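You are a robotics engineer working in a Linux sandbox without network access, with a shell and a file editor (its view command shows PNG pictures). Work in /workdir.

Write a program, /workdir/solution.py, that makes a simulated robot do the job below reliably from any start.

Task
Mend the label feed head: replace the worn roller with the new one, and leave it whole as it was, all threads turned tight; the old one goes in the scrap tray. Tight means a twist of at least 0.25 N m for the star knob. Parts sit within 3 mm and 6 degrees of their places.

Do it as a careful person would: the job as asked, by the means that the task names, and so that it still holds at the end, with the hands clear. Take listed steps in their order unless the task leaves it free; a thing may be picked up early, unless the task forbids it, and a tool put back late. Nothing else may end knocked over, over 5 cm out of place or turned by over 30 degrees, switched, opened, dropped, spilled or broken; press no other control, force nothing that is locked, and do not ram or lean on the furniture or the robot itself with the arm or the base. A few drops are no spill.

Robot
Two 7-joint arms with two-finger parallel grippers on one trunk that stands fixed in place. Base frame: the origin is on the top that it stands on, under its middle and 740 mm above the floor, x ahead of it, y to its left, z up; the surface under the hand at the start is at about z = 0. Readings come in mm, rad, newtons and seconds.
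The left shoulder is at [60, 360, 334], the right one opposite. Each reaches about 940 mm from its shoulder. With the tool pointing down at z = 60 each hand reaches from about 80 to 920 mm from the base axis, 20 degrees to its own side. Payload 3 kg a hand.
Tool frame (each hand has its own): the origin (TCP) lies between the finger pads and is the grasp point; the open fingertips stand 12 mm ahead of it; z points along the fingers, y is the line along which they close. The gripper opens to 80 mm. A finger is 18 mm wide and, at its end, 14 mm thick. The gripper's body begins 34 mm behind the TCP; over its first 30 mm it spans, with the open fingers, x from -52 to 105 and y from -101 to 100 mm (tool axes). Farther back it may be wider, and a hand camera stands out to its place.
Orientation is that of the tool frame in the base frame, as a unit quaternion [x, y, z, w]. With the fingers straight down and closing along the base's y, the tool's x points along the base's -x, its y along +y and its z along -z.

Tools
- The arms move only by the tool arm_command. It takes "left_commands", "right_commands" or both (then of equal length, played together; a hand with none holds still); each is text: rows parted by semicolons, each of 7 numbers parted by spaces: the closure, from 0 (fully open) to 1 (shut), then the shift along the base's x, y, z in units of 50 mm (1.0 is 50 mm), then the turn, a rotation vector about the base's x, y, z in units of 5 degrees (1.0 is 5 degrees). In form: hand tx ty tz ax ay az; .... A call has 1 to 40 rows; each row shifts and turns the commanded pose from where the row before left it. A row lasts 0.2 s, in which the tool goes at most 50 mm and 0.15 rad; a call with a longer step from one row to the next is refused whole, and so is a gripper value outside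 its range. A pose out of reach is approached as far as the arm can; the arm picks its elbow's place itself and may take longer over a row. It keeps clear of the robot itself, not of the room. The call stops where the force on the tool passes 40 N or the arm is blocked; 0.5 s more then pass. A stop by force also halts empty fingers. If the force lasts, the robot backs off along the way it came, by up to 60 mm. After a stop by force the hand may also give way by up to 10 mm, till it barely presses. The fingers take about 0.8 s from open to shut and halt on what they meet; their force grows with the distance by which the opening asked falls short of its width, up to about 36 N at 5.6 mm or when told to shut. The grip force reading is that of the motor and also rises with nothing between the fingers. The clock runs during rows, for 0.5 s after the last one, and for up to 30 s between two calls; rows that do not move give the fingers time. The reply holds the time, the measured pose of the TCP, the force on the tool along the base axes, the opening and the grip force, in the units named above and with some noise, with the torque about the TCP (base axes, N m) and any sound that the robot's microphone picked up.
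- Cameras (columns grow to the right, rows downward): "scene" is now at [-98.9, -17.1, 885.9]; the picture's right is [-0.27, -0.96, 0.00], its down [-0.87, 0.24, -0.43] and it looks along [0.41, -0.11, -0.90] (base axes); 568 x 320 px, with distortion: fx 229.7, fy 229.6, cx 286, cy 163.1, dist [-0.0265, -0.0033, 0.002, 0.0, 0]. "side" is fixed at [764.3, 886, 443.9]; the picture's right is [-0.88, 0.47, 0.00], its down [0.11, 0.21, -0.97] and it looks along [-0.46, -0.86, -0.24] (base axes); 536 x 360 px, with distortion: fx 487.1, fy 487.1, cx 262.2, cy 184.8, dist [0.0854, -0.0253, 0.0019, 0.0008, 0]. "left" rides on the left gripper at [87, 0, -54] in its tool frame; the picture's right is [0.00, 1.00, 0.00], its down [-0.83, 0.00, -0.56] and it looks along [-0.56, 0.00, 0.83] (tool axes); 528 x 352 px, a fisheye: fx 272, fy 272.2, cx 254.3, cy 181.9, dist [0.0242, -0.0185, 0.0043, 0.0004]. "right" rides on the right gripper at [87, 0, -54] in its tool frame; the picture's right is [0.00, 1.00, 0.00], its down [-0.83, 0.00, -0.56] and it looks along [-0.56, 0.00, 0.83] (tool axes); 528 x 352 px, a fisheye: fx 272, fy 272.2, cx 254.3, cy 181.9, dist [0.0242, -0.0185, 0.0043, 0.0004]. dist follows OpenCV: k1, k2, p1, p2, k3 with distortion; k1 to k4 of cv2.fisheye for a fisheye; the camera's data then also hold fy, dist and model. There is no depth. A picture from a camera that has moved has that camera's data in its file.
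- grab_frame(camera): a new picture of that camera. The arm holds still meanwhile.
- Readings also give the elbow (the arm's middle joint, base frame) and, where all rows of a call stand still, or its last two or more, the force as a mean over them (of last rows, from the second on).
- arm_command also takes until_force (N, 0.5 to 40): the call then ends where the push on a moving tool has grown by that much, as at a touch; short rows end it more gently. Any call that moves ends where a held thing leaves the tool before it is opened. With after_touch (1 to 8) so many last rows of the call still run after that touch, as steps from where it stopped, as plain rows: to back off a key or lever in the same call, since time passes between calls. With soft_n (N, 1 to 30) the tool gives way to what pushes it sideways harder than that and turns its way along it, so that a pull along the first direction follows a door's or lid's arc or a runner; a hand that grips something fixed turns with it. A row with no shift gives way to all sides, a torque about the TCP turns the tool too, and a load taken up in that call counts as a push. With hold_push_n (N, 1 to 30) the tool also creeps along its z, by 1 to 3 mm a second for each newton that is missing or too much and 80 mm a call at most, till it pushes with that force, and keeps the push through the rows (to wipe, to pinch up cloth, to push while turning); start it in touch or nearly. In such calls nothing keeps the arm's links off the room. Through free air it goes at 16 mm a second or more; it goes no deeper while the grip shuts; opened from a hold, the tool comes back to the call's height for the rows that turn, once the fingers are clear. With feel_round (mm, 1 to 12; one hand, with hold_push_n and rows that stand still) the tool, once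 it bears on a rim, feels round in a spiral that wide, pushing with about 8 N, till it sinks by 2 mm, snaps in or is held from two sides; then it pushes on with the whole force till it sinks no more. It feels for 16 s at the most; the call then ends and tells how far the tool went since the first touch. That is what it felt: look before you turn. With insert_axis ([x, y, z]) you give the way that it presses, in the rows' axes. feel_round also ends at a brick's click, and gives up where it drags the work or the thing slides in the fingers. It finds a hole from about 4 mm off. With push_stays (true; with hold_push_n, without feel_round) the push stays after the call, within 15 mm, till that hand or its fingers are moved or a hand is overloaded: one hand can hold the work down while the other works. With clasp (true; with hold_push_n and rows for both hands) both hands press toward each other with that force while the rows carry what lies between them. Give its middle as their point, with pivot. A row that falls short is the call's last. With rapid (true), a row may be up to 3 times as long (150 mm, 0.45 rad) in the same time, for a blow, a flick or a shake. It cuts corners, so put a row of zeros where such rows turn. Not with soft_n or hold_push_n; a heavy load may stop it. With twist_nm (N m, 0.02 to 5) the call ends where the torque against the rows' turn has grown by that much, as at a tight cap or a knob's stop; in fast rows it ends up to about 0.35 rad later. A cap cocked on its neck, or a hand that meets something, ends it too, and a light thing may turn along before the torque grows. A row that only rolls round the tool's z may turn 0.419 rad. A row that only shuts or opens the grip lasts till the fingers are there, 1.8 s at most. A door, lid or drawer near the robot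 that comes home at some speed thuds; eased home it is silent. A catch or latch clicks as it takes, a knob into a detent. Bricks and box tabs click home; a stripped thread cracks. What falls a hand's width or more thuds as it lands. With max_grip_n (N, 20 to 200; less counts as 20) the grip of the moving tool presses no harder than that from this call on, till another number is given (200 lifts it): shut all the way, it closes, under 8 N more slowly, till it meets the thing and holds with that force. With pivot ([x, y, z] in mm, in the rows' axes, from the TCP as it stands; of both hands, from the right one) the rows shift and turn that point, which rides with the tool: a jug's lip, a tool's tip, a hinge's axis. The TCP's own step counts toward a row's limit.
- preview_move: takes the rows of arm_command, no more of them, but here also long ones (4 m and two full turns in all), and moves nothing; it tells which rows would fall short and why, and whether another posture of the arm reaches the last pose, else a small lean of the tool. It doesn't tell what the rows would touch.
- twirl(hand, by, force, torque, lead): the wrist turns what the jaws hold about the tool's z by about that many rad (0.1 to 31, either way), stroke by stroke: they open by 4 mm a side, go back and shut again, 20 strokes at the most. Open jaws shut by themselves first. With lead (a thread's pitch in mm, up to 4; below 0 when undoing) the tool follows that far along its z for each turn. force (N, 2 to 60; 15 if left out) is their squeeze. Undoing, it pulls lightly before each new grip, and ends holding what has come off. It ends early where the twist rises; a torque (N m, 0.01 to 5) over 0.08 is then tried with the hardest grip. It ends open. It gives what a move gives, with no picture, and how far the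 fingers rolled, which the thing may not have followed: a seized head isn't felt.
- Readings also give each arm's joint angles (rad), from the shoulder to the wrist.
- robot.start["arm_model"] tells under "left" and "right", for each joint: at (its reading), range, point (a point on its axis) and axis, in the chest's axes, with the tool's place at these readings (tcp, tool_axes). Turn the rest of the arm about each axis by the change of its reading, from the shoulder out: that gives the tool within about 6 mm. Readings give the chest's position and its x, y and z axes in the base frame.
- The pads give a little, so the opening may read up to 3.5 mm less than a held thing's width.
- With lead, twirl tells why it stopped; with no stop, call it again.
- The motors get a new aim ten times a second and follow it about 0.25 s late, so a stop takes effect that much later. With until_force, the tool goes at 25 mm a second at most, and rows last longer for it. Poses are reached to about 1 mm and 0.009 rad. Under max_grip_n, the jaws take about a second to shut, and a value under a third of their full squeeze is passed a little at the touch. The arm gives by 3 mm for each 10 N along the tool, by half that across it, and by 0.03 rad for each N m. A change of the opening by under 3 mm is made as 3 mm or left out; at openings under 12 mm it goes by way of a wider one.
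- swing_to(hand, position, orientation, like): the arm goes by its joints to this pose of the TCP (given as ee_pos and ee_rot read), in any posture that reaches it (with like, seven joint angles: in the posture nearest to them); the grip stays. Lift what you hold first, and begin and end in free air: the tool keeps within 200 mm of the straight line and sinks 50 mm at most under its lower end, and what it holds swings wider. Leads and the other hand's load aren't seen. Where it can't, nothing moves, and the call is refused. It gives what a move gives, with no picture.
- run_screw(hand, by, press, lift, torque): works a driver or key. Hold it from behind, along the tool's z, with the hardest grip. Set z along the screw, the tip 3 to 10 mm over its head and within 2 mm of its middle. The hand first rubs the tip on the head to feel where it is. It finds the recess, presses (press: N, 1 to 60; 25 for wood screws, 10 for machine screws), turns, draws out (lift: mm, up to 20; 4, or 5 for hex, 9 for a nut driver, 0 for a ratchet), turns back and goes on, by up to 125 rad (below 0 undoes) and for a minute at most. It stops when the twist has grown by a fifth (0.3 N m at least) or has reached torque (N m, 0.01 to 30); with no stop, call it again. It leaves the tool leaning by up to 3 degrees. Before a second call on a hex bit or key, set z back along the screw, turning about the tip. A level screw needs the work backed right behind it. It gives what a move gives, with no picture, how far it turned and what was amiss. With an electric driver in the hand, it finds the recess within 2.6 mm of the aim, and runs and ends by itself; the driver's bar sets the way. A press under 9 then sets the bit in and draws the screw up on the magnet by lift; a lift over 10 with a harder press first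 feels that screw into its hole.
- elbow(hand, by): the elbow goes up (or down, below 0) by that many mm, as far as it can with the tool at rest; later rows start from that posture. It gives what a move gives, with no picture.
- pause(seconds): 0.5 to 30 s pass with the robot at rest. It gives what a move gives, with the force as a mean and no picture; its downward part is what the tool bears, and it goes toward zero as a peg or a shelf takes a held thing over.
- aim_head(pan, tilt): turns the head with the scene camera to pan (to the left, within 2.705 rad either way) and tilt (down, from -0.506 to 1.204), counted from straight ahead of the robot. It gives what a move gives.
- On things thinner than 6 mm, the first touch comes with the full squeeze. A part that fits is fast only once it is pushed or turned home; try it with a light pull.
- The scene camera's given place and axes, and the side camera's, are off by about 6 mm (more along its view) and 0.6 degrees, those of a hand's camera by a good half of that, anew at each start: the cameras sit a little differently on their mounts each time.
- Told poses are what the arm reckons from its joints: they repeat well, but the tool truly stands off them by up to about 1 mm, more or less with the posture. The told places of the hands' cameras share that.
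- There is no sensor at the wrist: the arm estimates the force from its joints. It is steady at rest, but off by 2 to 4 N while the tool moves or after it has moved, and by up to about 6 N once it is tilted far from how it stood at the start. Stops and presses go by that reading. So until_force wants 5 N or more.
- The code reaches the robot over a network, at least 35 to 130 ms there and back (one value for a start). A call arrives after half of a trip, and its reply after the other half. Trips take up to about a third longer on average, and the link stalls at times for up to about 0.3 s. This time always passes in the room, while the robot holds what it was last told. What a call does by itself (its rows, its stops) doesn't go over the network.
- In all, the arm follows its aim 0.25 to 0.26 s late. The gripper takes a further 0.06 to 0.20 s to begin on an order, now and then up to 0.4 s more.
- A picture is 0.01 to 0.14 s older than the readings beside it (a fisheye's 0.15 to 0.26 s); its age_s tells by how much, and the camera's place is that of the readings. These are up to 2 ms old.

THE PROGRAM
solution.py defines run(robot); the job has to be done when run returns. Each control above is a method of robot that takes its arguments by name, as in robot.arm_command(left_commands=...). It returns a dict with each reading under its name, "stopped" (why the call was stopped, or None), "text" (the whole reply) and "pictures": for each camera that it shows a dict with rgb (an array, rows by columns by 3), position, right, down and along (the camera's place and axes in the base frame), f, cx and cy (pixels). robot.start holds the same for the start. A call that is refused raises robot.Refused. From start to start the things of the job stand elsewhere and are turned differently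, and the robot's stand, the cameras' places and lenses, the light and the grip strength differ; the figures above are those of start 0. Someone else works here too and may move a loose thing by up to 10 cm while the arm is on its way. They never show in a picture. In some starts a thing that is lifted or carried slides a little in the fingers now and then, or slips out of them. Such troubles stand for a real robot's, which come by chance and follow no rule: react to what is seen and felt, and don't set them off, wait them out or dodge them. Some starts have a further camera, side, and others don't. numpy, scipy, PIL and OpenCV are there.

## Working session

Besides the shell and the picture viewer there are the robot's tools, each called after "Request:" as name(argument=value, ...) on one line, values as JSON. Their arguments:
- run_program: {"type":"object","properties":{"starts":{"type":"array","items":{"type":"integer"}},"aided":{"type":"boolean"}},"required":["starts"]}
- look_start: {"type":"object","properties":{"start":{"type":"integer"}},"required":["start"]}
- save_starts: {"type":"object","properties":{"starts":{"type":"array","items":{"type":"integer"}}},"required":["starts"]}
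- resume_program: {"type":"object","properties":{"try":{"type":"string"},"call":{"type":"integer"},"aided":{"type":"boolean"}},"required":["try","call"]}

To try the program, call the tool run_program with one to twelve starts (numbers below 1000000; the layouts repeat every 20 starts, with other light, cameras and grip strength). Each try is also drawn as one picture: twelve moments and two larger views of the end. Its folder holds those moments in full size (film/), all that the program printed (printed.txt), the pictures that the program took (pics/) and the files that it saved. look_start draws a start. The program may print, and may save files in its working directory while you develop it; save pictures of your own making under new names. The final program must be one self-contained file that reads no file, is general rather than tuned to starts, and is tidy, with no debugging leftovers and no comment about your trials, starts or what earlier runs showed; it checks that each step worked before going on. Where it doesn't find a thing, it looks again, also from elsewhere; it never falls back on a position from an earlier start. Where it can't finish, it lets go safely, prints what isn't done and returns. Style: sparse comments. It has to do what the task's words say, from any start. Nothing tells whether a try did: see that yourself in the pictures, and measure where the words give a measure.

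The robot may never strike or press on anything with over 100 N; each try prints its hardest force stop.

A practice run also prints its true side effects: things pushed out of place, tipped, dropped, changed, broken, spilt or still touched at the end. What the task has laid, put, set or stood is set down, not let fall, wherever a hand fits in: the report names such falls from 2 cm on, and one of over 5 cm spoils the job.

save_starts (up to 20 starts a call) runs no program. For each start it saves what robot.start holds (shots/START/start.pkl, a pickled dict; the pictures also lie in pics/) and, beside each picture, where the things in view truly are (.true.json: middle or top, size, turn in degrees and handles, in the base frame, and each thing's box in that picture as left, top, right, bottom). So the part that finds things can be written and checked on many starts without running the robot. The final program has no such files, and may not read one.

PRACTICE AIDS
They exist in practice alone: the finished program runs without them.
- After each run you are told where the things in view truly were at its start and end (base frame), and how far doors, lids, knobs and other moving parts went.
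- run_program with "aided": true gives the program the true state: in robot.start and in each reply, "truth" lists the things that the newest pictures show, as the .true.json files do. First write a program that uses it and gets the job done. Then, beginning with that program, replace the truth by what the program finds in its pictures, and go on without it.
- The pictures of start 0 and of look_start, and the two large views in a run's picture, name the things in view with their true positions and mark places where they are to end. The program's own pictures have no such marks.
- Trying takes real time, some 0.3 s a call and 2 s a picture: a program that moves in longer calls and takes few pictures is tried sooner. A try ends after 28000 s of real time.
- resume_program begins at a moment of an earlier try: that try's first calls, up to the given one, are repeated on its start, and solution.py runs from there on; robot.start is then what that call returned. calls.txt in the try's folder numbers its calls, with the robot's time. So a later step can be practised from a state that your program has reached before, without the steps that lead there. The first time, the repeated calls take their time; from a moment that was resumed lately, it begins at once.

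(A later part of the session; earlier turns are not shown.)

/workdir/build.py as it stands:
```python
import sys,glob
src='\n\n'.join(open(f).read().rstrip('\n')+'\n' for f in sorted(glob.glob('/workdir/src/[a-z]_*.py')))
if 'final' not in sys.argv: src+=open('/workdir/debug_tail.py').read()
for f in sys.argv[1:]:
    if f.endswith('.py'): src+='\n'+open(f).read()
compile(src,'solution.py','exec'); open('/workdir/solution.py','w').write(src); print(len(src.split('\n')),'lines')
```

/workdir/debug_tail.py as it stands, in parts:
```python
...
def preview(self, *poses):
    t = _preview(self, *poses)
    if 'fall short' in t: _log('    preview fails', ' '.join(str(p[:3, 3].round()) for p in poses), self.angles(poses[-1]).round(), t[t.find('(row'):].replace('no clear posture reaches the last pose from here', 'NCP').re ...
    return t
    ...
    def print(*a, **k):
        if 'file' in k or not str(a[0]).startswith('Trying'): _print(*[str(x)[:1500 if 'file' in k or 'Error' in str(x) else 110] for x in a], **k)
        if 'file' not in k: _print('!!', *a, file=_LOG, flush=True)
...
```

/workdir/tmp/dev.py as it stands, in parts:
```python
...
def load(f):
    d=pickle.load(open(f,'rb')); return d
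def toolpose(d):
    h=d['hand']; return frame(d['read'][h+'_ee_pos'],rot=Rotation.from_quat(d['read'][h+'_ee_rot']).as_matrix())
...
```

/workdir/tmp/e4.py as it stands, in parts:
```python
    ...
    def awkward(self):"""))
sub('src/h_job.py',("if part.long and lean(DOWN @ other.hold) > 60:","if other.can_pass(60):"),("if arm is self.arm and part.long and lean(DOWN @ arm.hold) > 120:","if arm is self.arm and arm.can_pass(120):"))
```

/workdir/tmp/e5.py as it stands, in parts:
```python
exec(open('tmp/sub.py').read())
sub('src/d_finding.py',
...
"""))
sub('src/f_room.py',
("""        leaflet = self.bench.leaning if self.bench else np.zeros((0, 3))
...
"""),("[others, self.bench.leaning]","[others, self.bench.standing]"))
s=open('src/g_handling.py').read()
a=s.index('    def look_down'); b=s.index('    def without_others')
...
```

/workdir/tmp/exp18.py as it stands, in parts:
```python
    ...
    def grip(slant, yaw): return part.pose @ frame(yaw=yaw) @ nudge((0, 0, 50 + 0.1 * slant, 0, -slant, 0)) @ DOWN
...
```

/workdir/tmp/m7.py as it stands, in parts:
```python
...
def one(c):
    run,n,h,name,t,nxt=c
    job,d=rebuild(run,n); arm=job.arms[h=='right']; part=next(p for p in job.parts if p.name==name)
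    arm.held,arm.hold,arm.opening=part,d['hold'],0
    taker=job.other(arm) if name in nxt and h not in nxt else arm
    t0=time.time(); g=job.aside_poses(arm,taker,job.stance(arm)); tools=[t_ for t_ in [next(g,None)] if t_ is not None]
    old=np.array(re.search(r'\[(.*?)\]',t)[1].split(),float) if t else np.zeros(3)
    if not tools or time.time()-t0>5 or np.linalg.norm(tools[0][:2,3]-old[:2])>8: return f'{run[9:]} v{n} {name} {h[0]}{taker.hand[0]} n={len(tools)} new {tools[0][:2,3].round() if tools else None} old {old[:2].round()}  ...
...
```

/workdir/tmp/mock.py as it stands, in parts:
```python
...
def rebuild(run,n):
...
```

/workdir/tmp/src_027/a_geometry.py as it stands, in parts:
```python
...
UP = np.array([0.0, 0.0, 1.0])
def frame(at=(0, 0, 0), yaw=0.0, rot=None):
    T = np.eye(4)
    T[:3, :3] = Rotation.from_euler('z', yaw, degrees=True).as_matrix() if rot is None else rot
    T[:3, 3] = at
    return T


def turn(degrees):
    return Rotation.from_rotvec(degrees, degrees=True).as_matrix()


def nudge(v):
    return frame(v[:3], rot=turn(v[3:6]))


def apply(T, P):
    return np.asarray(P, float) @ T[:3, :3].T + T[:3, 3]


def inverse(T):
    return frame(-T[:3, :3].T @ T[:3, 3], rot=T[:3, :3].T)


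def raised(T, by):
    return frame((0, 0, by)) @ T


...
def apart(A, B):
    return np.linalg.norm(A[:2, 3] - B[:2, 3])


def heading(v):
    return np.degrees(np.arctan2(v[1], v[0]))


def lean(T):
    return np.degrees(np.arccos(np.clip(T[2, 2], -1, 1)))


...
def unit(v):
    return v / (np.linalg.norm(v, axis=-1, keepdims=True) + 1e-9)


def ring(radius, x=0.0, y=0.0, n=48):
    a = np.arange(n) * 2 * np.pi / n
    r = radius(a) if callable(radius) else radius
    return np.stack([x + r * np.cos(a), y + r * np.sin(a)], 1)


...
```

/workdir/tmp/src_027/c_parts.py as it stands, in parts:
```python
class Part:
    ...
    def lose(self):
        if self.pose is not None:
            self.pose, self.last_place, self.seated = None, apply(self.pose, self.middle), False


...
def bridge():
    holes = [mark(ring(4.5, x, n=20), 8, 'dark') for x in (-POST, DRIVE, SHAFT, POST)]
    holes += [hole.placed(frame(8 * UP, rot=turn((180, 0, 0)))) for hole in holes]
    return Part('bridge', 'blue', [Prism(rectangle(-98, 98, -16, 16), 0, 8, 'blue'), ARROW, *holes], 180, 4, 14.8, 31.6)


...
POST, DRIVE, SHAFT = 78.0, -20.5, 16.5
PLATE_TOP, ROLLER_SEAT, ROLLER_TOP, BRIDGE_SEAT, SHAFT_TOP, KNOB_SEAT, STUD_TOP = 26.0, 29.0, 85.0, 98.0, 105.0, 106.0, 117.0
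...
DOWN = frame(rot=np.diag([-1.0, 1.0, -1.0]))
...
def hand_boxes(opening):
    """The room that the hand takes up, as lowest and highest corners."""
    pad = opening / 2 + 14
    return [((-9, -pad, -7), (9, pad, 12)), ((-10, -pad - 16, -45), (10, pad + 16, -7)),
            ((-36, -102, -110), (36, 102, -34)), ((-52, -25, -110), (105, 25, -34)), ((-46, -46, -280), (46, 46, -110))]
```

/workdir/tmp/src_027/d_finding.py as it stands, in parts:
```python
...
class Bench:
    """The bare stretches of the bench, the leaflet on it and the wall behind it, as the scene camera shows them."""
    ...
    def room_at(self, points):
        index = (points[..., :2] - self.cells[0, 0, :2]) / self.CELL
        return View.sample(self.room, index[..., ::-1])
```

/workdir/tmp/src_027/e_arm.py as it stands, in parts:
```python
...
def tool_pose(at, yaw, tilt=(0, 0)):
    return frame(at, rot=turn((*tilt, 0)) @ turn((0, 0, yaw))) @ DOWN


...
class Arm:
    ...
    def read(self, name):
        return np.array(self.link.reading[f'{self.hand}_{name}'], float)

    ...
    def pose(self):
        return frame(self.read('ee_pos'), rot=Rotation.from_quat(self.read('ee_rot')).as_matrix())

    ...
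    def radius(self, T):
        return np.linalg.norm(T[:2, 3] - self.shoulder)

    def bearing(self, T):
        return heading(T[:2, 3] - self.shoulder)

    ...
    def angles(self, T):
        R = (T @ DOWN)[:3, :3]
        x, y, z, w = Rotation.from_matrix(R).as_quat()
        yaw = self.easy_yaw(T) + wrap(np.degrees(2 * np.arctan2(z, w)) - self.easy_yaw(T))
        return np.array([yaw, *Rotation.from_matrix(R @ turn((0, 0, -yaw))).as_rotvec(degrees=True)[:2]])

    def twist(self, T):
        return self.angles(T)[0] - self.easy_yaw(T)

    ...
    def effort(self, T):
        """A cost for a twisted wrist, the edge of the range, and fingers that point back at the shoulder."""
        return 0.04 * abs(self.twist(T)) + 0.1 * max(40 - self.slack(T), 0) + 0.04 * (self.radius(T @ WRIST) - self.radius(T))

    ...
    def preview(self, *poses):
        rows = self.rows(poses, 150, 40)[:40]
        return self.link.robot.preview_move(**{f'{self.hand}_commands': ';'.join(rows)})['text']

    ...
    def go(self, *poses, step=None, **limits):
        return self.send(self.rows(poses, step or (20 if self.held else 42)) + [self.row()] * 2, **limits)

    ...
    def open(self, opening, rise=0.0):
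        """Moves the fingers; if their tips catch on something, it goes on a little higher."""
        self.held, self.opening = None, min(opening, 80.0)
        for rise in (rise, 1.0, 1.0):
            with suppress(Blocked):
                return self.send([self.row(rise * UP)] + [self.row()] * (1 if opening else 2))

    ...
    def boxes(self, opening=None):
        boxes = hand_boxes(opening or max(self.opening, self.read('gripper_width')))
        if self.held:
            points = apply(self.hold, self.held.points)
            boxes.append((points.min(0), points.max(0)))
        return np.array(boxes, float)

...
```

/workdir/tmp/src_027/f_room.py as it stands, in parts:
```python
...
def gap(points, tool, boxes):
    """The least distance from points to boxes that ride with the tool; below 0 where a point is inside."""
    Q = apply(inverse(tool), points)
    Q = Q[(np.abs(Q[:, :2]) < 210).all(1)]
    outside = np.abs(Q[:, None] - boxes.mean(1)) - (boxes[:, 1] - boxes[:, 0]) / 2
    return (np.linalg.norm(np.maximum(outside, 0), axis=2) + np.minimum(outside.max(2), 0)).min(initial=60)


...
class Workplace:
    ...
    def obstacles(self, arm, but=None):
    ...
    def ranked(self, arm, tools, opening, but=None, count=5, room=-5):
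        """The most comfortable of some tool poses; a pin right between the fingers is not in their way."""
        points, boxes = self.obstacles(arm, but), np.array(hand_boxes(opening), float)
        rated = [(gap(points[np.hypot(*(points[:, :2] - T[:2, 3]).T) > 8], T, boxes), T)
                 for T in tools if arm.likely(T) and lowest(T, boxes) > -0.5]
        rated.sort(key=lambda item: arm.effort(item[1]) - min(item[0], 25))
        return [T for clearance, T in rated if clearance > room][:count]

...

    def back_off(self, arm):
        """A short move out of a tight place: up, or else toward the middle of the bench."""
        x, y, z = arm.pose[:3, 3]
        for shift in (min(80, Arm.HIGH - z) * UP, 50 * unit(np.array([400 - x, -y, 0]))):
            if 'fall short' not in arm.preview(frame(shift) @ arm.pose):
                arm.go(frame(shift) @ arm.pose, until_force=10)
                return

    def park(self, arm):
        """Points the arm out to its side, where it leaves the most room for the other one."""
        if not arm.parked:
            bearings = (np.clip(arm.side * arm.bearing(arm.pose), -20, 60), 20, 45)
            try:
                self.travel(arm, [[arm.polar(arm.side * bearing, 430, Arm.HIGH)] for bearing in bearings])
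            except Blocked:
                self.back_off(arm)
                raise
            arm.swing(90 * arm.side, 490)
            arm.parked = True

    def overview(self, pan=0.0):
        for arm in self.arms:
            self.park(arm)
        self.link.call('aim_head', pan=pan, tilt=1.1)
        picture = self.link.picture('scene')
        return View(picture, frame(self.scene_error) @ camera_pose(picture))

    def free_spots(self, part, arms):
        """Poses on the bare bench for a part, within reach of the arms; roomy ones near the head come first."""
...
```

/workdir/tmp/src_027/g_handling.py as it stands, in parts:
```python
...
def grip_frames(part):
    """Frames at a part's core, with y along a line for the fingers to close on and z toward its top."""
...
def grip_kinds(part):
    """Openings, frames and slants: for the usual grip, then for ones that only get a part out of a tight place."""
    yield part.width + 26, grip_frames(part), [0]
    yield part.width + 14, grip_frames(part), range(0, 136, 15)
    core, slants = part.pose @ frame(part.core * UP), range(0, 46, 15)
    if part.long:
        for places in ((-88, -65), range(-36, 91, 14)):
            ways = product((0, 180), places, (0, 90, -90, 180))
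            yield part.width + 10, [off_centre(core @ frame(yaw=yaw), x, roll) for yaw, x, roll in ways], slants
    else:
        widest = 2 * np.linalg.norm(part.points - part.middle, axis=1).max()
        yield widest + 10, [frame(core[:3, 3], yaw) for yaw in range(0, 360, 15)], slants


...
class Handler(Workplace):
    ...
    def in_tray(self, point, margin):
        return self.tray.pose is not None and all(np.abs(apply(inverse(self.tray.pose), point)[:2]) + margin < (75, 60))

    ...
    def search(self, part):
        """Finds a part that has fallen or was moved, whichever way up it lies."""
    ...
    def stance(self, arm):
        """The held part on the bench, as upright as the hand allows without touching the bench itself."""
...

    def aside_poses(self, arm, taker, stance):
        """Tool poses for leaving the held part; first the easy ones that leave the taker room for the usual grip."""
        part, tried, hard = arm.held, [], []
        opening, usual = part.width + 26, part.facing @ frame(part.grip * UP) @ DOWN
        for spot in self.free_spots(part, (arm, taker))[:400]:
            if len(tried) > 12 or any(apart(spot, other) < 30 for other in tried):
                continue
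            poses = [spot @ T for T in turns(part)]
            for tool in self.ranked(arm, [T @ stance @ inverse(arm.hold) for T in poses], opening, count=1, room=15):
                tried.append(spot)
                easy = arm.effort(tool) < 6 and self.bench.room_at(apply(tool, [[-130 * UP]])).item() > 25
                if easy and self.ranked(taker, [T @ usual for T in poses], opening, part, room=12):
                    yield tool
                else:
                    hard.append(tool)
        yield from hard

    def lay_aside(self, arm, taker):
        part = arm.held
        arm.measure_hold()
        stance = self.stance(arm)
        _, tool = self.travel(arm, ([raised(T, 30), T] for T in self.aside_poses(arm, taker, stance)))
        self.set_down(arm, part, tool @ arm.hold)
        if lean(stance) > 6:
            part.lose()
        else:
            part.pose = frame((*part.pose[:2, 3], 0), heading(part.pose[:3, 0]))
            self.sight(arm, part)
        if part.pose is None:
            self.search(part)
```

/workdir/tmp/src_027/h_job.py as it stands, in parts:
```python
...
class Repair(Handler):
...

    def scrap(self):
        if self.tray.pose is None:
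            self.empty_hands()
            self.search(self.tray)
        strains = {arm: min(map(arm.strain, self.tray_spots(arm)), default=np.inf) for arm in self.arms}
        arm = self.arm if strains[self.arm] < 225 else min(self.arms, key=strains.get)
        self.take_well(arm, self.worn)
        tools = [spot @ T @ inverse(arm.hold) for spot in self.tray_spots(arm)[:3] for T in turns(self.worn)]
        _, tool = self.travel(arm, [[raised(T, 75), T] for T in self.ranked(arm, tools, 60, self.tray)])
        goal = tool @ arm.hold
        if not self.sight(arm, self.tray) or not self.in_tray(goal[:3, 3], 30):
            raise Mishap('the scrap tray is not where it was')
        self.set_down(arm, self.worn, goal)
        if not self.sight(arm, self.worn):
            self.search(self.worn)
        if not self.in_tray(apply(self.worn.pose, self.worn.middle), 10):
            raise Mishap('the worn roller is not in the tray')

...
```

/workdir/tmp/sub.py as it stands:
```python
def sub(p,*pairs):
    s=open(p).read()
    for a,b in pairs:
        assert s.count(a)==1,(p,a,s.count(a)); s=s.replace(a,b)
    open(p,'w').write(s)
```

```bash
cd /workdir && cat > tmp/s1.py <<'EOF'
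exec(open('/workdir/tmp/dev.py').read())
import re
rows=[]
for f in sorted(glob.glob('runs/02[2-7]_*/v*.pkl')):
    d=load(f)
    if d['hand']=='scene': continue
    h=d['hand']; T=toolpose(d); q=d['read'][h+'_joint angles']
    if T[2,3]>150: continue
    sh=np.array([60,360 if h=='left' else -360]); r=T[:2,3]-sh; R=np.linalg.norm(r); u=r/R
    out=np.degrees(np.arcsin(T[:2,2]@u)); side=np.degrees(np.arcsin(u[0]*T[1,2]-u[1]*T[0,2]))
    rows.append((R,T[2,3],out,side,q[2],q[4],q[5],f[5:]))
A=np.array([r[:7] for r in rows])
print(len(A))
v=A[(abs(A[:,2])<3)&(abs(A[:,3])<3)]
for lo in range(250,800,75):
    s=v[(v[:,0]>=lo)&(v[:,0]<lo+75)&(v[:,1]<90)]
    if len(s): print('vertical r',lo,len(s),'q6',np.percentile(s[:,6],[0,50,100]).round(2),'|q5|',np.percentile(abs(s[:,5]),[50,100]).round(2),'|q3|',np.percentile(abs(s[:,4]),[50,100]).round(2))
last=None
for r in sorted(rows,key=lambda r:r[2]):
    if np.hypot(r[2],r[3])>20:
        k=(round(r[0]/15),round(r[2]/6),round(r[3]/6))
        if k!=last: print('r%4.0f z%3.0f out%4.0f side%4.0f q3 %5.2f q5 %5.2f q6 %5.2f'%r[:7])
        last=k
EOF
python tmp/s1.py | awk 'NR<10 || NR%2==0' | head -70
```

```text
2894
vertical r 250 82 q6 [-0.01  0.25  1.1 ] |q5| [0.69 1.67] |q3| [1.33 2.52]
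vertical r 325 365 q6 [0.   0.18 1.29] |q5| [0.26 1.74] |q3| [0.19 2.45]
vertical r 400 363 q6 [0.15 0.28 0.78] |q5| [0.3  1.44] |q3| [0.25 2.46]
vertical r 475 257 q6 [0.28 0.39 0.87] |q5| [0.32 1.26] |q3| [0.26 2.49]
vertical r 550 283 q6 [0.41 0.54 1.1 ] |q5| [0.25 1.23] |q3| [0.22 2.5 ]
vertical r 625 249 q6 [0.57 0.72 1.03] |q5| [0.28 1.07] |q3| [0.26 2.7 ]
vertical r 700 31 q6 [0.74 0.86 1.16] |q5| [0.37 0.95] |q3| [0.37 2.47]
vertical r 775 1 q6 [1.27 1.27 1.27] |q5| [0.92 0.92] |q3| [0.9 0.9]
r 409 z 78 out -58 side -10 q3  0.38 q5 -0.06 q6  1.62
r 449 z 58 out -50 side  13 q3  0.69 q5 -0.24 q6  1.55
r 348 z 46 out -46 side   3 q3  0.06 q5 -0.07 q6  1.19
r 348 z 65 out -45 side   7 q3  0.05 q5 -0.11 q6  1.22
r 495 z 50 out -43 side  -8 q3  0.37 q5 -0.34 q6  1.48
r 449 z 62 out -42 side  27 q3 -0.34 q5  0.52 q6  1.55
r 496 z 52 out -23 side  19 q3  0.96 q5 -0.99 q6  1.37
r 442 z 50 out -12 side -27 q3  0.17 q5  0.55 q6  0.76
r 481 z 51 out -12 side  43 q3 -0.16 q5  0.87 q6  1.12
r 425 z 63 out -10 side  31 q3  0.88 q5  0.12 q6  0.65
r 431 z 59 out  -4 side  31 q3  2.38 q5  1.16 q6  0.95
r 480 z 90 out  -2 side  48 q3 -0.71 q5  1.22 q6  1.32
r 583 z 62 out   1 side -21 q3  0.07 q5 -0.68 q6  0.67
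r 427 z 66 out   1 side  20 q3  1.02 q5 -0.55 q6  0.35
r 678 z 51 out   4 side -30 q3 -0.28 q5 -0.48 q6  0.75
r 545 z 81 out   4 side  28 q3  0.82 q5  0.08 q6  0.47
r 424 z 61 out   9 side  30 q3  0.24 q5 -2.32 q6 -0.57
r 445 z 89 out  12 side  45 q3  0.48 q5  1.21 q6  0.75
r 471 z 84 out  16 side -25 q3 -1.02 q5 -0.64 q6  0.09
r 366 z 84 out  18 side  21 q3 -0.45 q5  1.73 q6  0.40
r 578 z 48 out  19 side -22 q3 -0.43 q5 -1.04 q6  0.21
r 579 z 62 out  20 side -22 q3 -0.03 q5 -1.31 q6  0.38
r 453 z 50 out  24 side -17 q3  2.41 q5  1.99 q6  0.56
r 454 z 80 out  25 side  15 q3  0.99 q5 -1.94 q6  0.18
r 453 z 84 out  25 side  15 q3  1.01 q5 -1.96 q6  0.19
r 549 z 91 out  27 side -33 q3  1.08 q5  0.17 q6 -0.04
r 551 z 84 out  27 side -33 q3  1.06 q5  0.18 q6 -0.05
r 342 z 64 out  27 side -17 q3  0.25 q5  2.31 q6  0.37
r 364 z 57 out  28 side -10 q3  1.04 q5 -2.55 q6  0.28
r 581 z 79 out  28 side  -7 q3 -0.22 q5  0.37 q6 -0.22
r 590 z 74 out  29 side  -4 q3  0.25 q5 -1.81 q6  0.10
r 590 z 84 out  30 side  -3 q3  0.18 q5 -1.80 q6  0.06
r 336 z 61 out  31 side  -8 q3 -1.06 q5  2.53 q6  0.47
r 341 z 61 out  31 side  -4 q3 -1.19 q5  2.55 q6  0.52
r 472 z 90 out  34 side  25 q3 -2.28 q5 -0.47 q6 -0.43
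r 612 z 84 out  35 side  -7 q3 -2.00 q5 -2.07 q6  0.55
r 427 z 84 out  37 side  42 q3  2.38 q5 -1.82 q6  0.78
r 340 z 61 out  40 side -34 q3 -0.89 q5 -2.01 q6  0.73
r 615 z 79 out  42 side  -8 q3 -1.99 q5 -2.32 q6  0.53
r 493 z 50 out  43 side -11 q3 -0.05 q5 -2.71 q6  0.45
r 466 z 59 out  47 side -26 q3 -0.50 q5 -2.33 q6  0.72
r 468 z 58 out  51 side -16 q3 -0.36 q5 -2.63 q6  0.71
```

```bash
cd /workdir && cat > tmp/s2.py <<'EOF'
exec(open('/workdir/tmp/dev.py').read())
import re,collections
C=collections.defaultdict(collections.Counter)
num=lambda s:np.array(s.split(),float)
for f in sorted(glob.glob('runs/0[12][0-9]_*/log.txt')):
    if int(f[5:8])<17: continue
    seen=set(); h='left'
    for l in open(f):
        m=re.match(r'  > \w+ (left|right)',l) or re.match(r'    travel (left|right)',l)
        if m: h=m[1]
        if l.startswith('    travel'):
            m=re.search(r'-> \[(.*?)\] yaw \[(.*?)\]',l)
            if not m: continue
            p,a,why=num(m[1]),num(m[2]),'ok'
        elif 'preview fails' in l:
            g=re.findall(r'\[(.*?)\]',l); p,a=num(g[-2]),num(g[-1]); m=re.search(r'row \d+: (.*?)[;(]',l); why=m[1].replace(' at its end','').replace('the arm would meet the ','').strip() if m else '?'
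        else: continue
        if len(a)!=3 or np.hypot(*a[1:])<20: continue
        k=(tuple((p[:2]/10).round()),tuple((a/5).round()),why=='ok')
        if k in seen: continue
        seen.add(k)
        T=tool_pose(p,a[0],a[1:]); u=unit(p[:2]-(60,360 if h=='left' else -360)); R=np.linalg.norm(p[:2]-(60,360 if h=='left' else -360))
        out=np.degrees(np.arcsin(T[:2,2]@u))
        C[('in' if out<-15 else 'out' if out>15 else 'side', 'near' if R<400 else 'mid' if R<560 else 'far')][why]+=1
for k in sorted(C): print(k,dict(C[k].most_common(6)))
EOF
python tmp/s2.py
```

```text
Traceback (most recent call last):
  File "/workdir/tmp/s2.py", line 16, in <module>
    g=re.findall(r'\[(.*?)\]',l); p,a=num(g[-2]),num(g[-1]); m=re.search(r'row \d+: (.*?)[;(]',l); why=m[1].replace(' at its end','').replace('the arm would meet the ','').strip() if m else '?'
                                                 ~~~^^^^^^^
  File "/workdir/tmp/s2.py", line 4, in <lambda>
    num=lambda s:np.array(s.split(),float)
                 ~~~~~~~~^^^^^^^^^^^^^^^^^
ValueError: could not convert string to float: '0.401,'
```

```bash
cd /workdir && sed -i "s/g=re.findall(r'\\\\\[(.\*?)\\\\\]',l);/g=re.findall(r'\\\\[(.*?)\\\\]',l.split('(row')[0]);/" tmp/s2.py && grep -n 'findall' tmp/s2.py | cut -c1-120 && python tmp/s2.py
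```

```text
16:            g=re.findall(r'\[(.*?)\]',l.split('(row')[0]); p,a=num(g[-2]),num(g[-1]); m=re.search(r'row \d+: (.*?)[;(
('in', 'far') {'the arm is stretched': 6, 'ok': 2, 'other arm': 2}
('in', 'mid') {'ok': 54, "robot's body": 1, 'other arm': 1}
('in', 'near') {'ok': 3, "robot's body": 2}
('out', 'far') {'ok': 18, "robot's body": 12, 'other arm': 2, 'joint 1': 1}
('out', 'mid') {'ok': 69, "robot's body": 10, 'joint 5, 6': 5, 'joint 2, 5': 3, 'other arm': 1, 'joint 5': 1}
('out', 'near') {'ok': 13, "robot's body": 2, 'joint 4, 7': 1, 'joint 1': 1}
('side', 'far') {'ok': 7, 'other arm': 4}
('side', 'mid') {'ok': 28, "robot's body": 4, 'joint 5, 6': 3}
('side', 'near') {'ok': 3}
```

```bash
cd /workdir && cat > tmp/e6.py <<'EOF'
exec(open('tmp/sub.py').read())
s=open('src/g_handling.py').read()
a=s.index('    def aside_poses'); b=s.index('    def lay_aside')
s=s[:a]+'''    def aside_poses(self, arm, taker, stance):
        """Tool poses for leaving the held part; first the easy ones that leave the taker room for its grip."""
        part, tried, hard = arm.held, [], []
        opening, retake = part.width + 26, part.facing @ frame(part.grip * UP) @ DOWN
        if not part.long and lean(stance) > 33:  # It will tip over, and be righted by a slanting grip.
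            retake = frame(20 * UP, heading(stance[:3, 2])) @ nudge((0, 0, 0, 0, 45, 0)) @ DOWN

        def releases(poses):
            return self.ranked(arm, [T @ stance @ inverse(arm.hold) for T in poses], opening, count=1, room=15)

        for spot in self.free_spots(part, (arm, taker))[:400]:
            if len(tried) > 12 or any(apart(spot, other) < 30 for other in tried):
                continue
            poses = [spot @ frame(yaw=yaw) for yaw in range(0, 360, 360 if part.long else 15)]
            for anyhow in releases(poses):
                tried.append(spot)
                hard.append(anyhow)
                grips = self.ranked(taker, [T @ retake for T in poses], opening, part, count=24, room=12)
                for tool in releases(T @ inverse(retake) for T in grips if taker.effort(T) < 7):
                    if arm.effort(tool) < 7 and self.bench.room_at(apply(tool, [[-130 * UP]])).item() > 25:
                        yield tool
        yield from hard

'''+s[b:]
open('src/g_handling.py','w').write(s)
sub('src/g_handling.py',("""    else:
        widest = 2 *""","""    else:
        yield part.width + 8, [raised(T, 3) for T in grip_frames(part)], range(0, 136, 15)
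        widest = 2 *"""))
s=open('src/f_room.py').read()
a=s.index('    def back_off'); b=s.index('    def park')
s=s[:a]+'''    def back_off(self, arm):
        """A move out of a tight place: up, with a tilt if the wrist needs it, or else toward the middle of the bench."""
        x, y, z = arm.pose[:3, 3]
        rise, inward = min(140, Arm.HIGH - z) * UP, 50 * unit(np.array([400 - x, -y, 0]))
        for shift, tilt in [(rise, (0, 0)), *((rise, tilt) for tilt in ring(25, n=6)), (rise / 3, (0, 0)), (inward, (0, 0))]:
            goal = frame(arm.pose[:3, 3] + shift, rot=turn((*tilt, 0)) @ arm.pose[:3, :3])
            if 'fall short' not in arm.preview(goal):
                arm.go(goal, until_force=10)
                return

'''+s[b:]
open('src/f_room.py','w').write(s)
sub('src/f_room.py',("""                self.back_off(arm)
                raise
""","""                if arm.pose[2, 3] < Arm.HIGH - 30:
                    self.back_off(arm)
                    raise
"""))
EOF
python tmp/e6.py && python build.py && cat > tmp/m11.py <<'EOF'
exec(open('/workdir/tmp/mock.py').read())
job,d=rebuild('027_start248',52); part=job.worn
for arm in job.arms:
    for op,frames,slants in grip_kinds(part):
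        arm.opening=op; g=list(job.grips(arm,part,frames,slants)); pts=job.obstacles(arm,part)
        print(arm.hand,round(op),[(T[:3,3].round(),arm.angles(T).round(),round(gap(pts,T,np.array(hand_boxes(op))),1)) for T in g[:3]])
import time
for n in (94,102,115,123,131):
    job,d=rebuild('027_start258',n); arm=job.arms[1]; part=job.knobs[0]; arm.held,arm.hold,arm.opening=part,d['hold'],0
    st=job.stance(arm); t0=time.time(); T=next(job.aside_poses(arm,arm,st)); P=T@arm.hold
    print(n,round(lean(st)),T[:3,3],arm.angles(T).round(),'twist',round(arm.twist(T)),'top',round(heading(P[:3,2])-arm.bearing(P)),'%.1fs'%(time.time()-t0))
EOF
python tmp/m11.py
```

```text
1640 lines
left 65 []
left 53 []
left 47 [(array([ 292., -198.,   33.]), array([-172.,   -0.,    0.]), np.float64(2.1)), (array([ 324., -193.,   33.]), array([-172.,   -0.,    0.]), np.float64(2.0)), (array([ 324., -193.,   33.]), array([ 8., -0.,  0.]), np.float64(2.0))]
left 78 []
right 65 []
right 53 []
right 47 [(array([ 324., -193.,   33.]), array([ 8., -0.,  0.]), np.float64(2.0)), (array([ 292., -198.,   33.]), array([ 8., -0.,  0.]), np.float64(2.1)), (array([ 292., -198.,   33.]), array([188.,  -0.,   0.]), np.float64(2.1))]
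right 78 []
94 103 [ 461.8 -282.3   32.7] [128.  26.  20.] twist 72 top 117 11.2s
102 44 [ 458.8 -278.7   28.9] [135.  22.  22.] twist 78 top 124 10.4s
115 88 [ 458.4 -278.3   32.7] [135.  23.  23.] twist 78 top 125 10.4s
123 123 [ 460.1 -200.4   29.1] [-63.  51.  26.] twist -130 top 97 17.0s
131 104 [ 462.9 -282.7   30.8] [137.  22.  23.] twist 81 top 126 10.6s
```

```bash
cd /workdir && cat > tmp/e7.py <<'EOF'
exec(open('tmp/sub.py').read())
sub('src/f_room.py',("""    Q = Q[(np.abs(Q[:, :2]) < 210).all(1)]
""","""    Q = Q[((Q > boxes[:, 0].min(0) - 30) & (Q < boxes[:, 1].max(0) + 30)).all(1)]
"""),(".min(initial=60)",".min(initial=30)"),
('"""The least distance from points to boxes that ride with the tool; below 0 where a point is inside."""','"""The least distance, up to 30, from points to boxes that ride with the tool; below 0 where one is inside."""'))
sub('src/h_job.py',("""    def scrap(self):
""","""    def scrapped(self):
        return self.worn.pose is not None and self.in_tray(apply(self.worn.pose, self.worn.middle), 10)

    def scrap(self):
        if self.scrapped() and all(any(apart(place, self.worn.pose) < 30 for place in arm.balks) for arm in self.arms):
            print('The worn roller fell into the tray, and neither hand can set it down anew.')
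            return
"""),("""        if not self.in_tray(apply(self.worn.pose, self.worn.middle), 10):
            raise""","""        if not self.scrapped():
            raise"""))
EOF
python tmp/e7.py && python build.py && python tmp/m11.py | tail -5; grep -n ' 163[0-9]\.' runs/027_start258/calls.txt | head; head -3 runs/027_start258/calls.txt
```

```text
1646 lines
94 103 [ 461.8 -282.3   32.7] [128.  26.  20.] twist 72 top 117 7.9s
102 44 [ 458.8 -278.7   28.9] [135.  22.  22.] twist 78 top 124 6.3s
115 88 [ 458.4 -278.3   32.7] [135.  23.  23.] twist 78 top 125 6.7s
123 123 [ 460.1 -200.4   29.1] [-63.  51.  26.] twist -130 top 97 10.3s
131 104 [ 462.9 -282.7   30.8] [137.  22.  23.] twist 81 top 126 6.5s
825:825 1630.3 s arm_command
826:826 1630.4 s grab_frame
827:827 1631.9 s arm_command
828:828 1633.5 s arm_command
829:829 1634.6 s arm_command
830:830 1636.2 s arm_command
831:831 1636.5 s preview_move
832:832 1636.7 s preview_move
833:833 1637.0 s preview_move
834:834 1637.2 s preview_move
1 0.2 s preview_move
2 3.0 s arm_command
3 5.5 s swing_to
```

```bash
cd /workdir && cat > tmp/mkresume.py <<'EOF'
import sys,pickle,numpy as np
run,n,first,lost=sys.argv[1],int(sys.argv[2]),int(sys.argv[3]),sys.argv[4]
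d=pickle.load(open(f'/workdir/runs/{run}/v{n:03d}.pkl','rb'))
L=lambda a:None if a is None else np.round(a,5).tolist()
open('/workdir/tmp/resume.py','w').write(f'''
# ---- practice harness: goes on from a saved state
_survey_state = dict(head={L(d['head'])}, poses={ {k:L(v) for k,v in d['poses'].items()} }, mount={L(d['mount'])}, hand={d['hand']!r})
def _survey(self):
    S = _survey_state
    self.head = np.array(S['head']); self.arm = min(self.arms, key=lambda arm: abs(arm.radius(self.head) - 522))
    arm = self.arms[S['hand'] == 'right']; arm.mount, arm.calibrated = np.array(S['mount']), True
    for a in self.arms:
        a.opening = float(a.read('gripper_width'))
        if abs(a.bearing(a.pose) - 90 * a.side) < 3: a.parked = True
    self.bridge.facing = frame(yaw=0 if abs(self.arm.twist(self.head @ DOWN)) < 90 else 180)
    for part, x, z, top in ((self.knobs[0], -POST, KNOB_SEAT, STUD_TOP), (self.knobs[1], POST, KNOB_SEAT, STUD_TOP),
                            (self.bridge, 0, BRIDGE_SEAT, STUD_TOP), (self.collar, SHAFT, ROLLER_TOP, SHAFT_TOP),
                            (self.worn, SHAFT, ROLLER_SEAT, SHAFT_TOP), (self.new, SHAFT, ROLLER_SEAT, SHAFT_TOP)):
        part.seat, part.pin_top = self.head @ frame((x, 0, z)), top
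    for p in self.parts:
        p.pose = None if S['poses'][p.name] is None else np.array(S['poses'][p.name])
        p.seated = p.seat is not None and p.pose is not None and np.allclose(p.pose[:3, 3], p.seat[:3, 3], atol=0.5)
        if p.name == {lost!r}: p.lose()
    self.bench = Bench(self.overview(), self.head)
_steps = Repair.steps
Repair.steps = lambda self: [('resume', lambda: _survey(self))] + _steps(self)[{first}:]
''')
EOF
python tmp/mkresume.py 027_start258 132 9 'first star knob' && python build.py tmp/resume.py
```

```text
1669 lines
```

Request:
resume_program(try="027_start258", call=830, aided=true)

```text
start 258: the program ran to its end; ended at 2141 s after 353 calls; force stops 0; side effects: none; picture: runs/028_start258/film.png
truly, at the start (base frame, mm): drive roller middle [255.0, 120.0, 63.0], turned -90.0 degrees; new roller middle [56.0, 233.0, 28.0], turned -44.0 degrees; brass collar middle [255.0, 83.0, 91.0], turned -90.0 degrees; blue bridge middle [255.0, 100.0, 102.0], turned -90.0 degrees; star knob middle [255.0, 178.0, 117.0], turned -90.0 degrees; star knob middle [255.0, 22.0, 117.0], turned -90.0 degrees; worn roller middle [255.0, 83.0, 57.0], turned -90.0 degrees; scrap tray top [300.0, -170.0, 4.0], turned -90.0 degrees; parts rest middle [370.0, 370.0, 8.0], turned -90.0 degrees; leaflet middle [593.0, 89.0, 133.0], turned -89.0 degrees; scrap tray middle [300.0, -170.0, 19.0], turned -90.0 degrees
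truly, at the end (base frame, mm): drive roller middle [255.0, 120.0, 63.0], turned -90.0 degrees; new roller middle [255.0, 83.0, 57.0], turned -84.0 degrees; blue bridge middle [255.0, 100.0, 102.0], turned -90.0 degrees; star knob middle [255.0, 178.0, 117.0], turned -135.0 degrees; star knob middle [255.0, 22.0, 117.0], turned -11.0 degrees; worn roller middle [324.0, -166.0, 32.0], turned -86.0 degrees; scrap tray top [300.0, -170.0, 4.0], turned -90.0 degrees
The feed head is mended.
robot time 2140.8 real 696 pictures 34
```

```bash
cd /workdir; grep -v '^      t=' runs/028_start258/log.txt | grep -v 'preview fails' | cut -c1-190 | grep -E '^!!|> |stance|locate|measure_hold' | head -60
```

```text
!! Trying again: the right arm finds no clear way.
  > withdraw  t=1647.9
!! Trying again: the right arm finds no clear way.
  > withdraw  t=1659.4
!! Trying again: the right arm finds no clear way.
  > withdraw  t=1667.7
  > screw_on first star knob t=1680.2
  > put_on first star knob t=1680.2
  > search first star knob t=1680.2
    travel right  v001 -> [ 460.9 -219.8  260. ] yaw [-25.7   0.    0. ] twist -90
    travel right  v002 -> [ 468.8 -220.7  141.3] yaw [173.8   0.    0. ] twist 110
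    travel right  v003 -> [ 468.8 -220.7  141.3] yaw [63.8  0.   0. ] twist 0
    travel right  v004 -> [ 468.8 -220.7  141.3] yaw [-46.2   0.    0. ] twist -110
    locate first star knob v005 near [ 468.8 -218.7   15.6] -> [ 468.7 -236.1   16.3] y-1.0 l89.6 | true [469.0, -225.0, 16.0] y-1.0 l90 err [-0.1  0.2  0.4] q (0.41, 0.71, 10)
  > pick right first star knob t=1708.3
    travel right  v005 -> [ 469.  -218.1   61.5] yaw [ 89.  -29.6   0.5] twist 25
    measure_hold  v007 None hold [ 4.1 -0.  -2.6] y-90.1 l60.3 at [ 468.7 -235.2   40.6] y-0.8 l90.1 | true [469.0, -225.0, 41.0] y-1.0 l90 err [-0.2  1.1 -0.4] q [0.76]
  > lay_aside right right t=1728.3
    measure_hold  v008 None hold [ 3.9  0.  -2.5] y-90.2 l60.0 at [ 468.6 -235.2   40.7] y-0.9 l89.8 | true [469.0, -225.0, 41.0] y-1.0 l90 err [-0.2  1.1 -0.3] q [0.75]
    stance right v008 [-0.1 -5.5 11.8] y-0.0 l29.0
    travel right  v008 -> [ 439.3 -300.    58.9] yaw [  0.   0. -31.] twist -54
  > set_down right first star knob  t=1741.4
    measure_hold  v009 None hold [ 4.1  0.1 -3. ] y-90.0 l59.7 at [ 435.6 -300.9   41.3] y-89.9 l28.7 | true [440.0, -301.0, 51.0] y-146.0 l29 err [1.  0.2 0.2] q [0.67]
  > search first star knob t=1747.2
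    travel right  v009 -> [ 440. -300.  260.] yaw [-36.   0.   0.] twist -90
    travel right  v010 -> [ 451.7 -301.1  141.3] yaw [163.6   0.    0. ] twist 110
    travel right  v011 -> [ 451.7 -301.1  141.3] yaw [53.6  0.   0. ] twist 0
    travel right  v012 -> [ 451.7 -301.1  141.3] yaw [-56.4   0.    0. ] twist -110
    locate first star knob v013 near [ 451.  -300.4   14.4] -> [ 438.  -301.4    8.3] y48.1 l53.9 | true [447.0, -301.0, 14.0] y-132.0 l54 err [0.1 0.3 0.9] q (0.82, 0.82, 10)
  > pick right first star knob t=1768.3
    travel right  v013 -> [ 453.7 -300.2   62.1] yaw [ 4.3 -4.1 53.7] twist -49
    measure_hold  v015 None hold [ 4.   0.1 -2.4] y29.6 l0.1 at [ 438.6 -301.2   31.7] y48.6 l54.1 | true [447.0, -301.0, 39.0] y-131.0 l54 err [ 0.7  0.5 -0.7] q [0.97]
  > lay_aside right right t=1785.9
    measure_hold  v016 None hold [ 4.   0.1 -2.4] y29.6 l0.2 at [ 438.6 -301.2   31.5] y48.4 l53.9 | true [447.0, -301.0, 39.0] y-131.0 l54 err [ 0.7  0.5 -0.8] q [0.97]
    stance right v016 [0. 0. 0.] y-0.0 l0.2
    travel right  v016 -> [376.4 241.9  51.9] yaw [-29.6  -0.   -0. ] twist -137
  > set_down right first star knob  t=1798.4
    measure_hold  v017 None hold [ 4.2  0.1 -2.6] y29.8 l0.6 at [380.6 240.9  29.8] y0.2 l0.5 | true [380.0, 241.0, 41.0] y-180.0 l0 err [ 0.5 -0.1  0.1] q [0.99]
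  > pick right first star knob t=1804.2
    travel right  v018 -> [379.4 240.3  50.6] yaw [0.4 0.  0. ] twist -107
    measure_hold  v020 None hold [0.5 0.1 0.2] y0.3 l0.3 at [379.  240.5  25.4] y0.4 l0.3 | true [379.0, 240.0, 37.0] y-180.0 l0 err [ 0.   0.5 -0.3] q [0.7]
!! Trying again: the first star knob slipped out of the fingers.
  > screw_on first star knob t=1819.7
  > put_on first star knob t=1819.7
  > search first star knob t=1819.7
    travel right  v020 -> [360.1 231.3 260. ] yaw [18.1  0.   0. ] twist -90
    travel right  v021 -> [379.5 240.  141.3] yaw [217.   0.   0.] twist 110
    travel right  v022 -> [379.5 240.  141.3] yaw [107.   0.   0.] twist 0
    travel right  v023 -> [379.5 240.  141.3] yaw [-3.  0.  0.] twist -110
    locate first star knob v024 near [378.3 240.3  14.4] -> [378.2 240.3   0.3] y1.4 l0.0 | true [378.0, 240.0, 12.0] y-179.0 l0 err [ 0.2  0.3 -0.4] q (0.94, 0.94, 10)
  > pick right first star knob t=1838.9
    travel right  v024 -> [378.2 240.3  50.6] yaw [1.4 0.  0. ] twist -106
    measure_hold  v026 None hold [ 0.2  0.  -0.1] y-0.0 l0.2 at [378.6 240.5  24.2] y0.7 l0.1 | true [378.0, 240.0, 36.0] y-179.0 l0 err [ 0.7  0.5 -0.5] q [0.76]
    travel right  v026 -> [254.8 177.8 150.6] yaw [90.  -0.2 -0. ] twist -25
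    measure_hold  v027 None hold [ 0.4  0.1 -0.2] y0.2 l0.5 at [254.7 178.7 131.8] y90.0 l0.6 | true [255.0, 177.0, 143.0] y-90.0 l0 err [-0.3  1.6  0.1] q [0.73]
    measure_hold  v028 None hold [ 0.4  0.1 -0.2] y0.2 l0.4 at [255.1 177.8 122.2] y89.9 l0.3 | true [255.0, 177.0, 133.0] y-90.0 l0 err [0.1 0.8 0.5] q [0.76]
    measure_hold  v029 None hold [0.5 0.  0. ] y-120.3 l0.1 at [253.9 178.1 105.9] y57.5 l0.1 | true [255.0, 178.0, 117.0] y-123.0 l0 err [-1.1  0.1  0.2] q [0.74]
  > screw_on second star knob t=1987.2
  > put_on second star knob t=1987.2
  > pick right second star knob t=1987.2
```

```bash
cd /workdir && python build.py final && awk 'length>120 {print FILENAME": "FNR": "length}' src/*.py | wc -l; awk 'length>120 {print FILENAME":"FNR":"$0}' src/*.py; python -m pyflakes solution.py 2>&1 | head; grep -n '#' solution.py | cut -c1-170
```

```text
1560 lines
24
src/c_parts.py:48:    return Part(name, 'orange', [Prism(star, 10.6, 22.6, 'warm'), Prism(ring(9, n=16), 0, 10.6), foot], 60, 16.6, 19.5, 31.4)
src/c_parts.py:52:    return Part('collar', 'yellow', [Prism(ring(12), 0, 12, 'yellow'), mark(ring(4.3, n=24), 12, 'dark')], 0, 6, 14, 21.6)
src/c_parts.py:73:PLATE_TOP, ROLLER_SEAT, ROLLER_TOP, BRIDGE_SEAT, SHAFT_TOP, KNOB_SEAT, STUD_TOP = 26.0, 29.0, 85.0, 98.0, 105.0, 106.0, 117.0
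src/c_parts.py:77:HEAD_BODY = [Prism(rectangle(-112, -43, -58, -43, 8), 0, 80), Prism(ring(6, 59, 47, 8), 0, 90), Prism(ring(16, DRIVE, n=16), 0, 97),
src/d_finding.py:21:        return [(view, shape, inverse(view.pose @ correction) @ T) for view in views for shape in shapes if shape.colour]
src/d_finding.py:95:    masks = np.array([view.mask(part.colour) & view.cover([Prism(ring(size + 8), -size / 2, size / 2)], middle) for view in views])
src/d_finding.py:104:        fits = [settle(views, part.shapes, T, part.middle, spread, (max(size / 3, 12), 14, 8, 5, 3, 2, 2)) for T in guesses]
src/d_finding.py:111:        merit, pose, _ = refine(pose @ frame(part.middle, rot=turn((roll, 0, 0))) @ frame(-part.middle) for roll in (0, -16, 16, -32, 32))
src/e_arm.py:92:        return 0.04 * abs(self.twist(T)) + 0.1 * max(40 - self.slack(T), 0) + 0.04 * (self.radius(T @ WRIST) - self.radius(T))
src/e_arm.py:99:            n = 1 + int(max(np.linalg.norm((b - a)[:3]) / step, (abs(b[3] - a[3]) + np.linalg.norm((b - a)[4:])) / degrees))
src/e_arm.py:119:            reply = self.link.call('arm_command', **{f'{self.hand}_commands': ';'.join(rows[first:first + 40])}, **limits)
src/e_arm.py:215:            v, share = fit(lambda v: [(view, shape, before @ nudge(v) @ start) for shape in part.shapes if shape.colour], spread)
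src/e_arm.py:241:        return lean(off) > 5 or np.linalg.norm(off[:3, 3]) > 7 or abs(self.read('gripper_width') - self.held.width) > 4.5
src/f_room.py:73:        ways = (way for room in (15, 4) for way in self.routes(arm, goal) if all(clear(T, room) for T in arm.path(way, 20, 15)))
src/f_room.py:110:        """A move out of a tight place: up, with a tilt if the wrist needs it, or else toward the middle of the bench."""
src/f_room.py:113:        for shift, tilt in [(rise, (0, 0)), *((rise, tilt) for tilt in ring(25, n=6)), (rise / 3, (0, 0)), (inward, (0, 0))]:
src/f_room.py:155:            cost = np.linalg.norm(cells - self.head[:3, 3], axis=1) + 4 * cramped + np.interp(room, (25, 45, 75), (1000, 120, 0))
src/g_handling.py:64:                view.hide(other.shapes, other.pose, part.colour if other.seated and other.colour != part.colour else None)
src/g_handling.py:117:            poses = [pose for pose in patches(self.without_others(view, part), part, (0.25, 3)) if self.plausible(part, pose)]
src/g_handling.py:185:            if apart(part.pose, before) < 12 and abs(turned) < 8 and self.ranked(arm, [tool], arm.opening, part, room=0):
src/g_handling.py:238:        self.travel(giver, [[nudge((x, 0, 270, 0, -10, 0)) @ frame(yaw=90 * giver.side) @ inverse(between)] for x in (420, 460, 380)])
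src/h_job.py:27:            self.tray.pose = best(settle_flat(scene, self.tray, self.tray.pose @ frame(yaw=yaw), True) for yaw in (0, 60, 120))[1]
src/h_job.py:47:        views += [self.look_at_head(x, arm.easy_yaw(head) + twist * arm.side) for x, twist in ((-55, -125), (55, -5), (0, 115))]
src/h_job.py:258:                *((f'take off the {p.name}', lambda p=p: self.take_off(p)) for p in (*self.knobs, self.bridge, self.collar)),
python3.13: No module named pyflakes
126:# Hue, its tolerance and the least saturation, in the plane of log(red/green) and log(green/blue).
355:# The feed head, in its own axes: x along the bridge, y toward its back.
365:# The hand, in the tool's axes.
1163:                T = frame(rot=turn((22 * np.sign(T[1, 2]), 0, 0))) @ T  # From its edge, it then sinks down face up.
1219:        if not part.long and lean(stance) > 33:  # It will tip over, and be righted by a slanting grip.
1462:                    return  # The thread has caught it.
```

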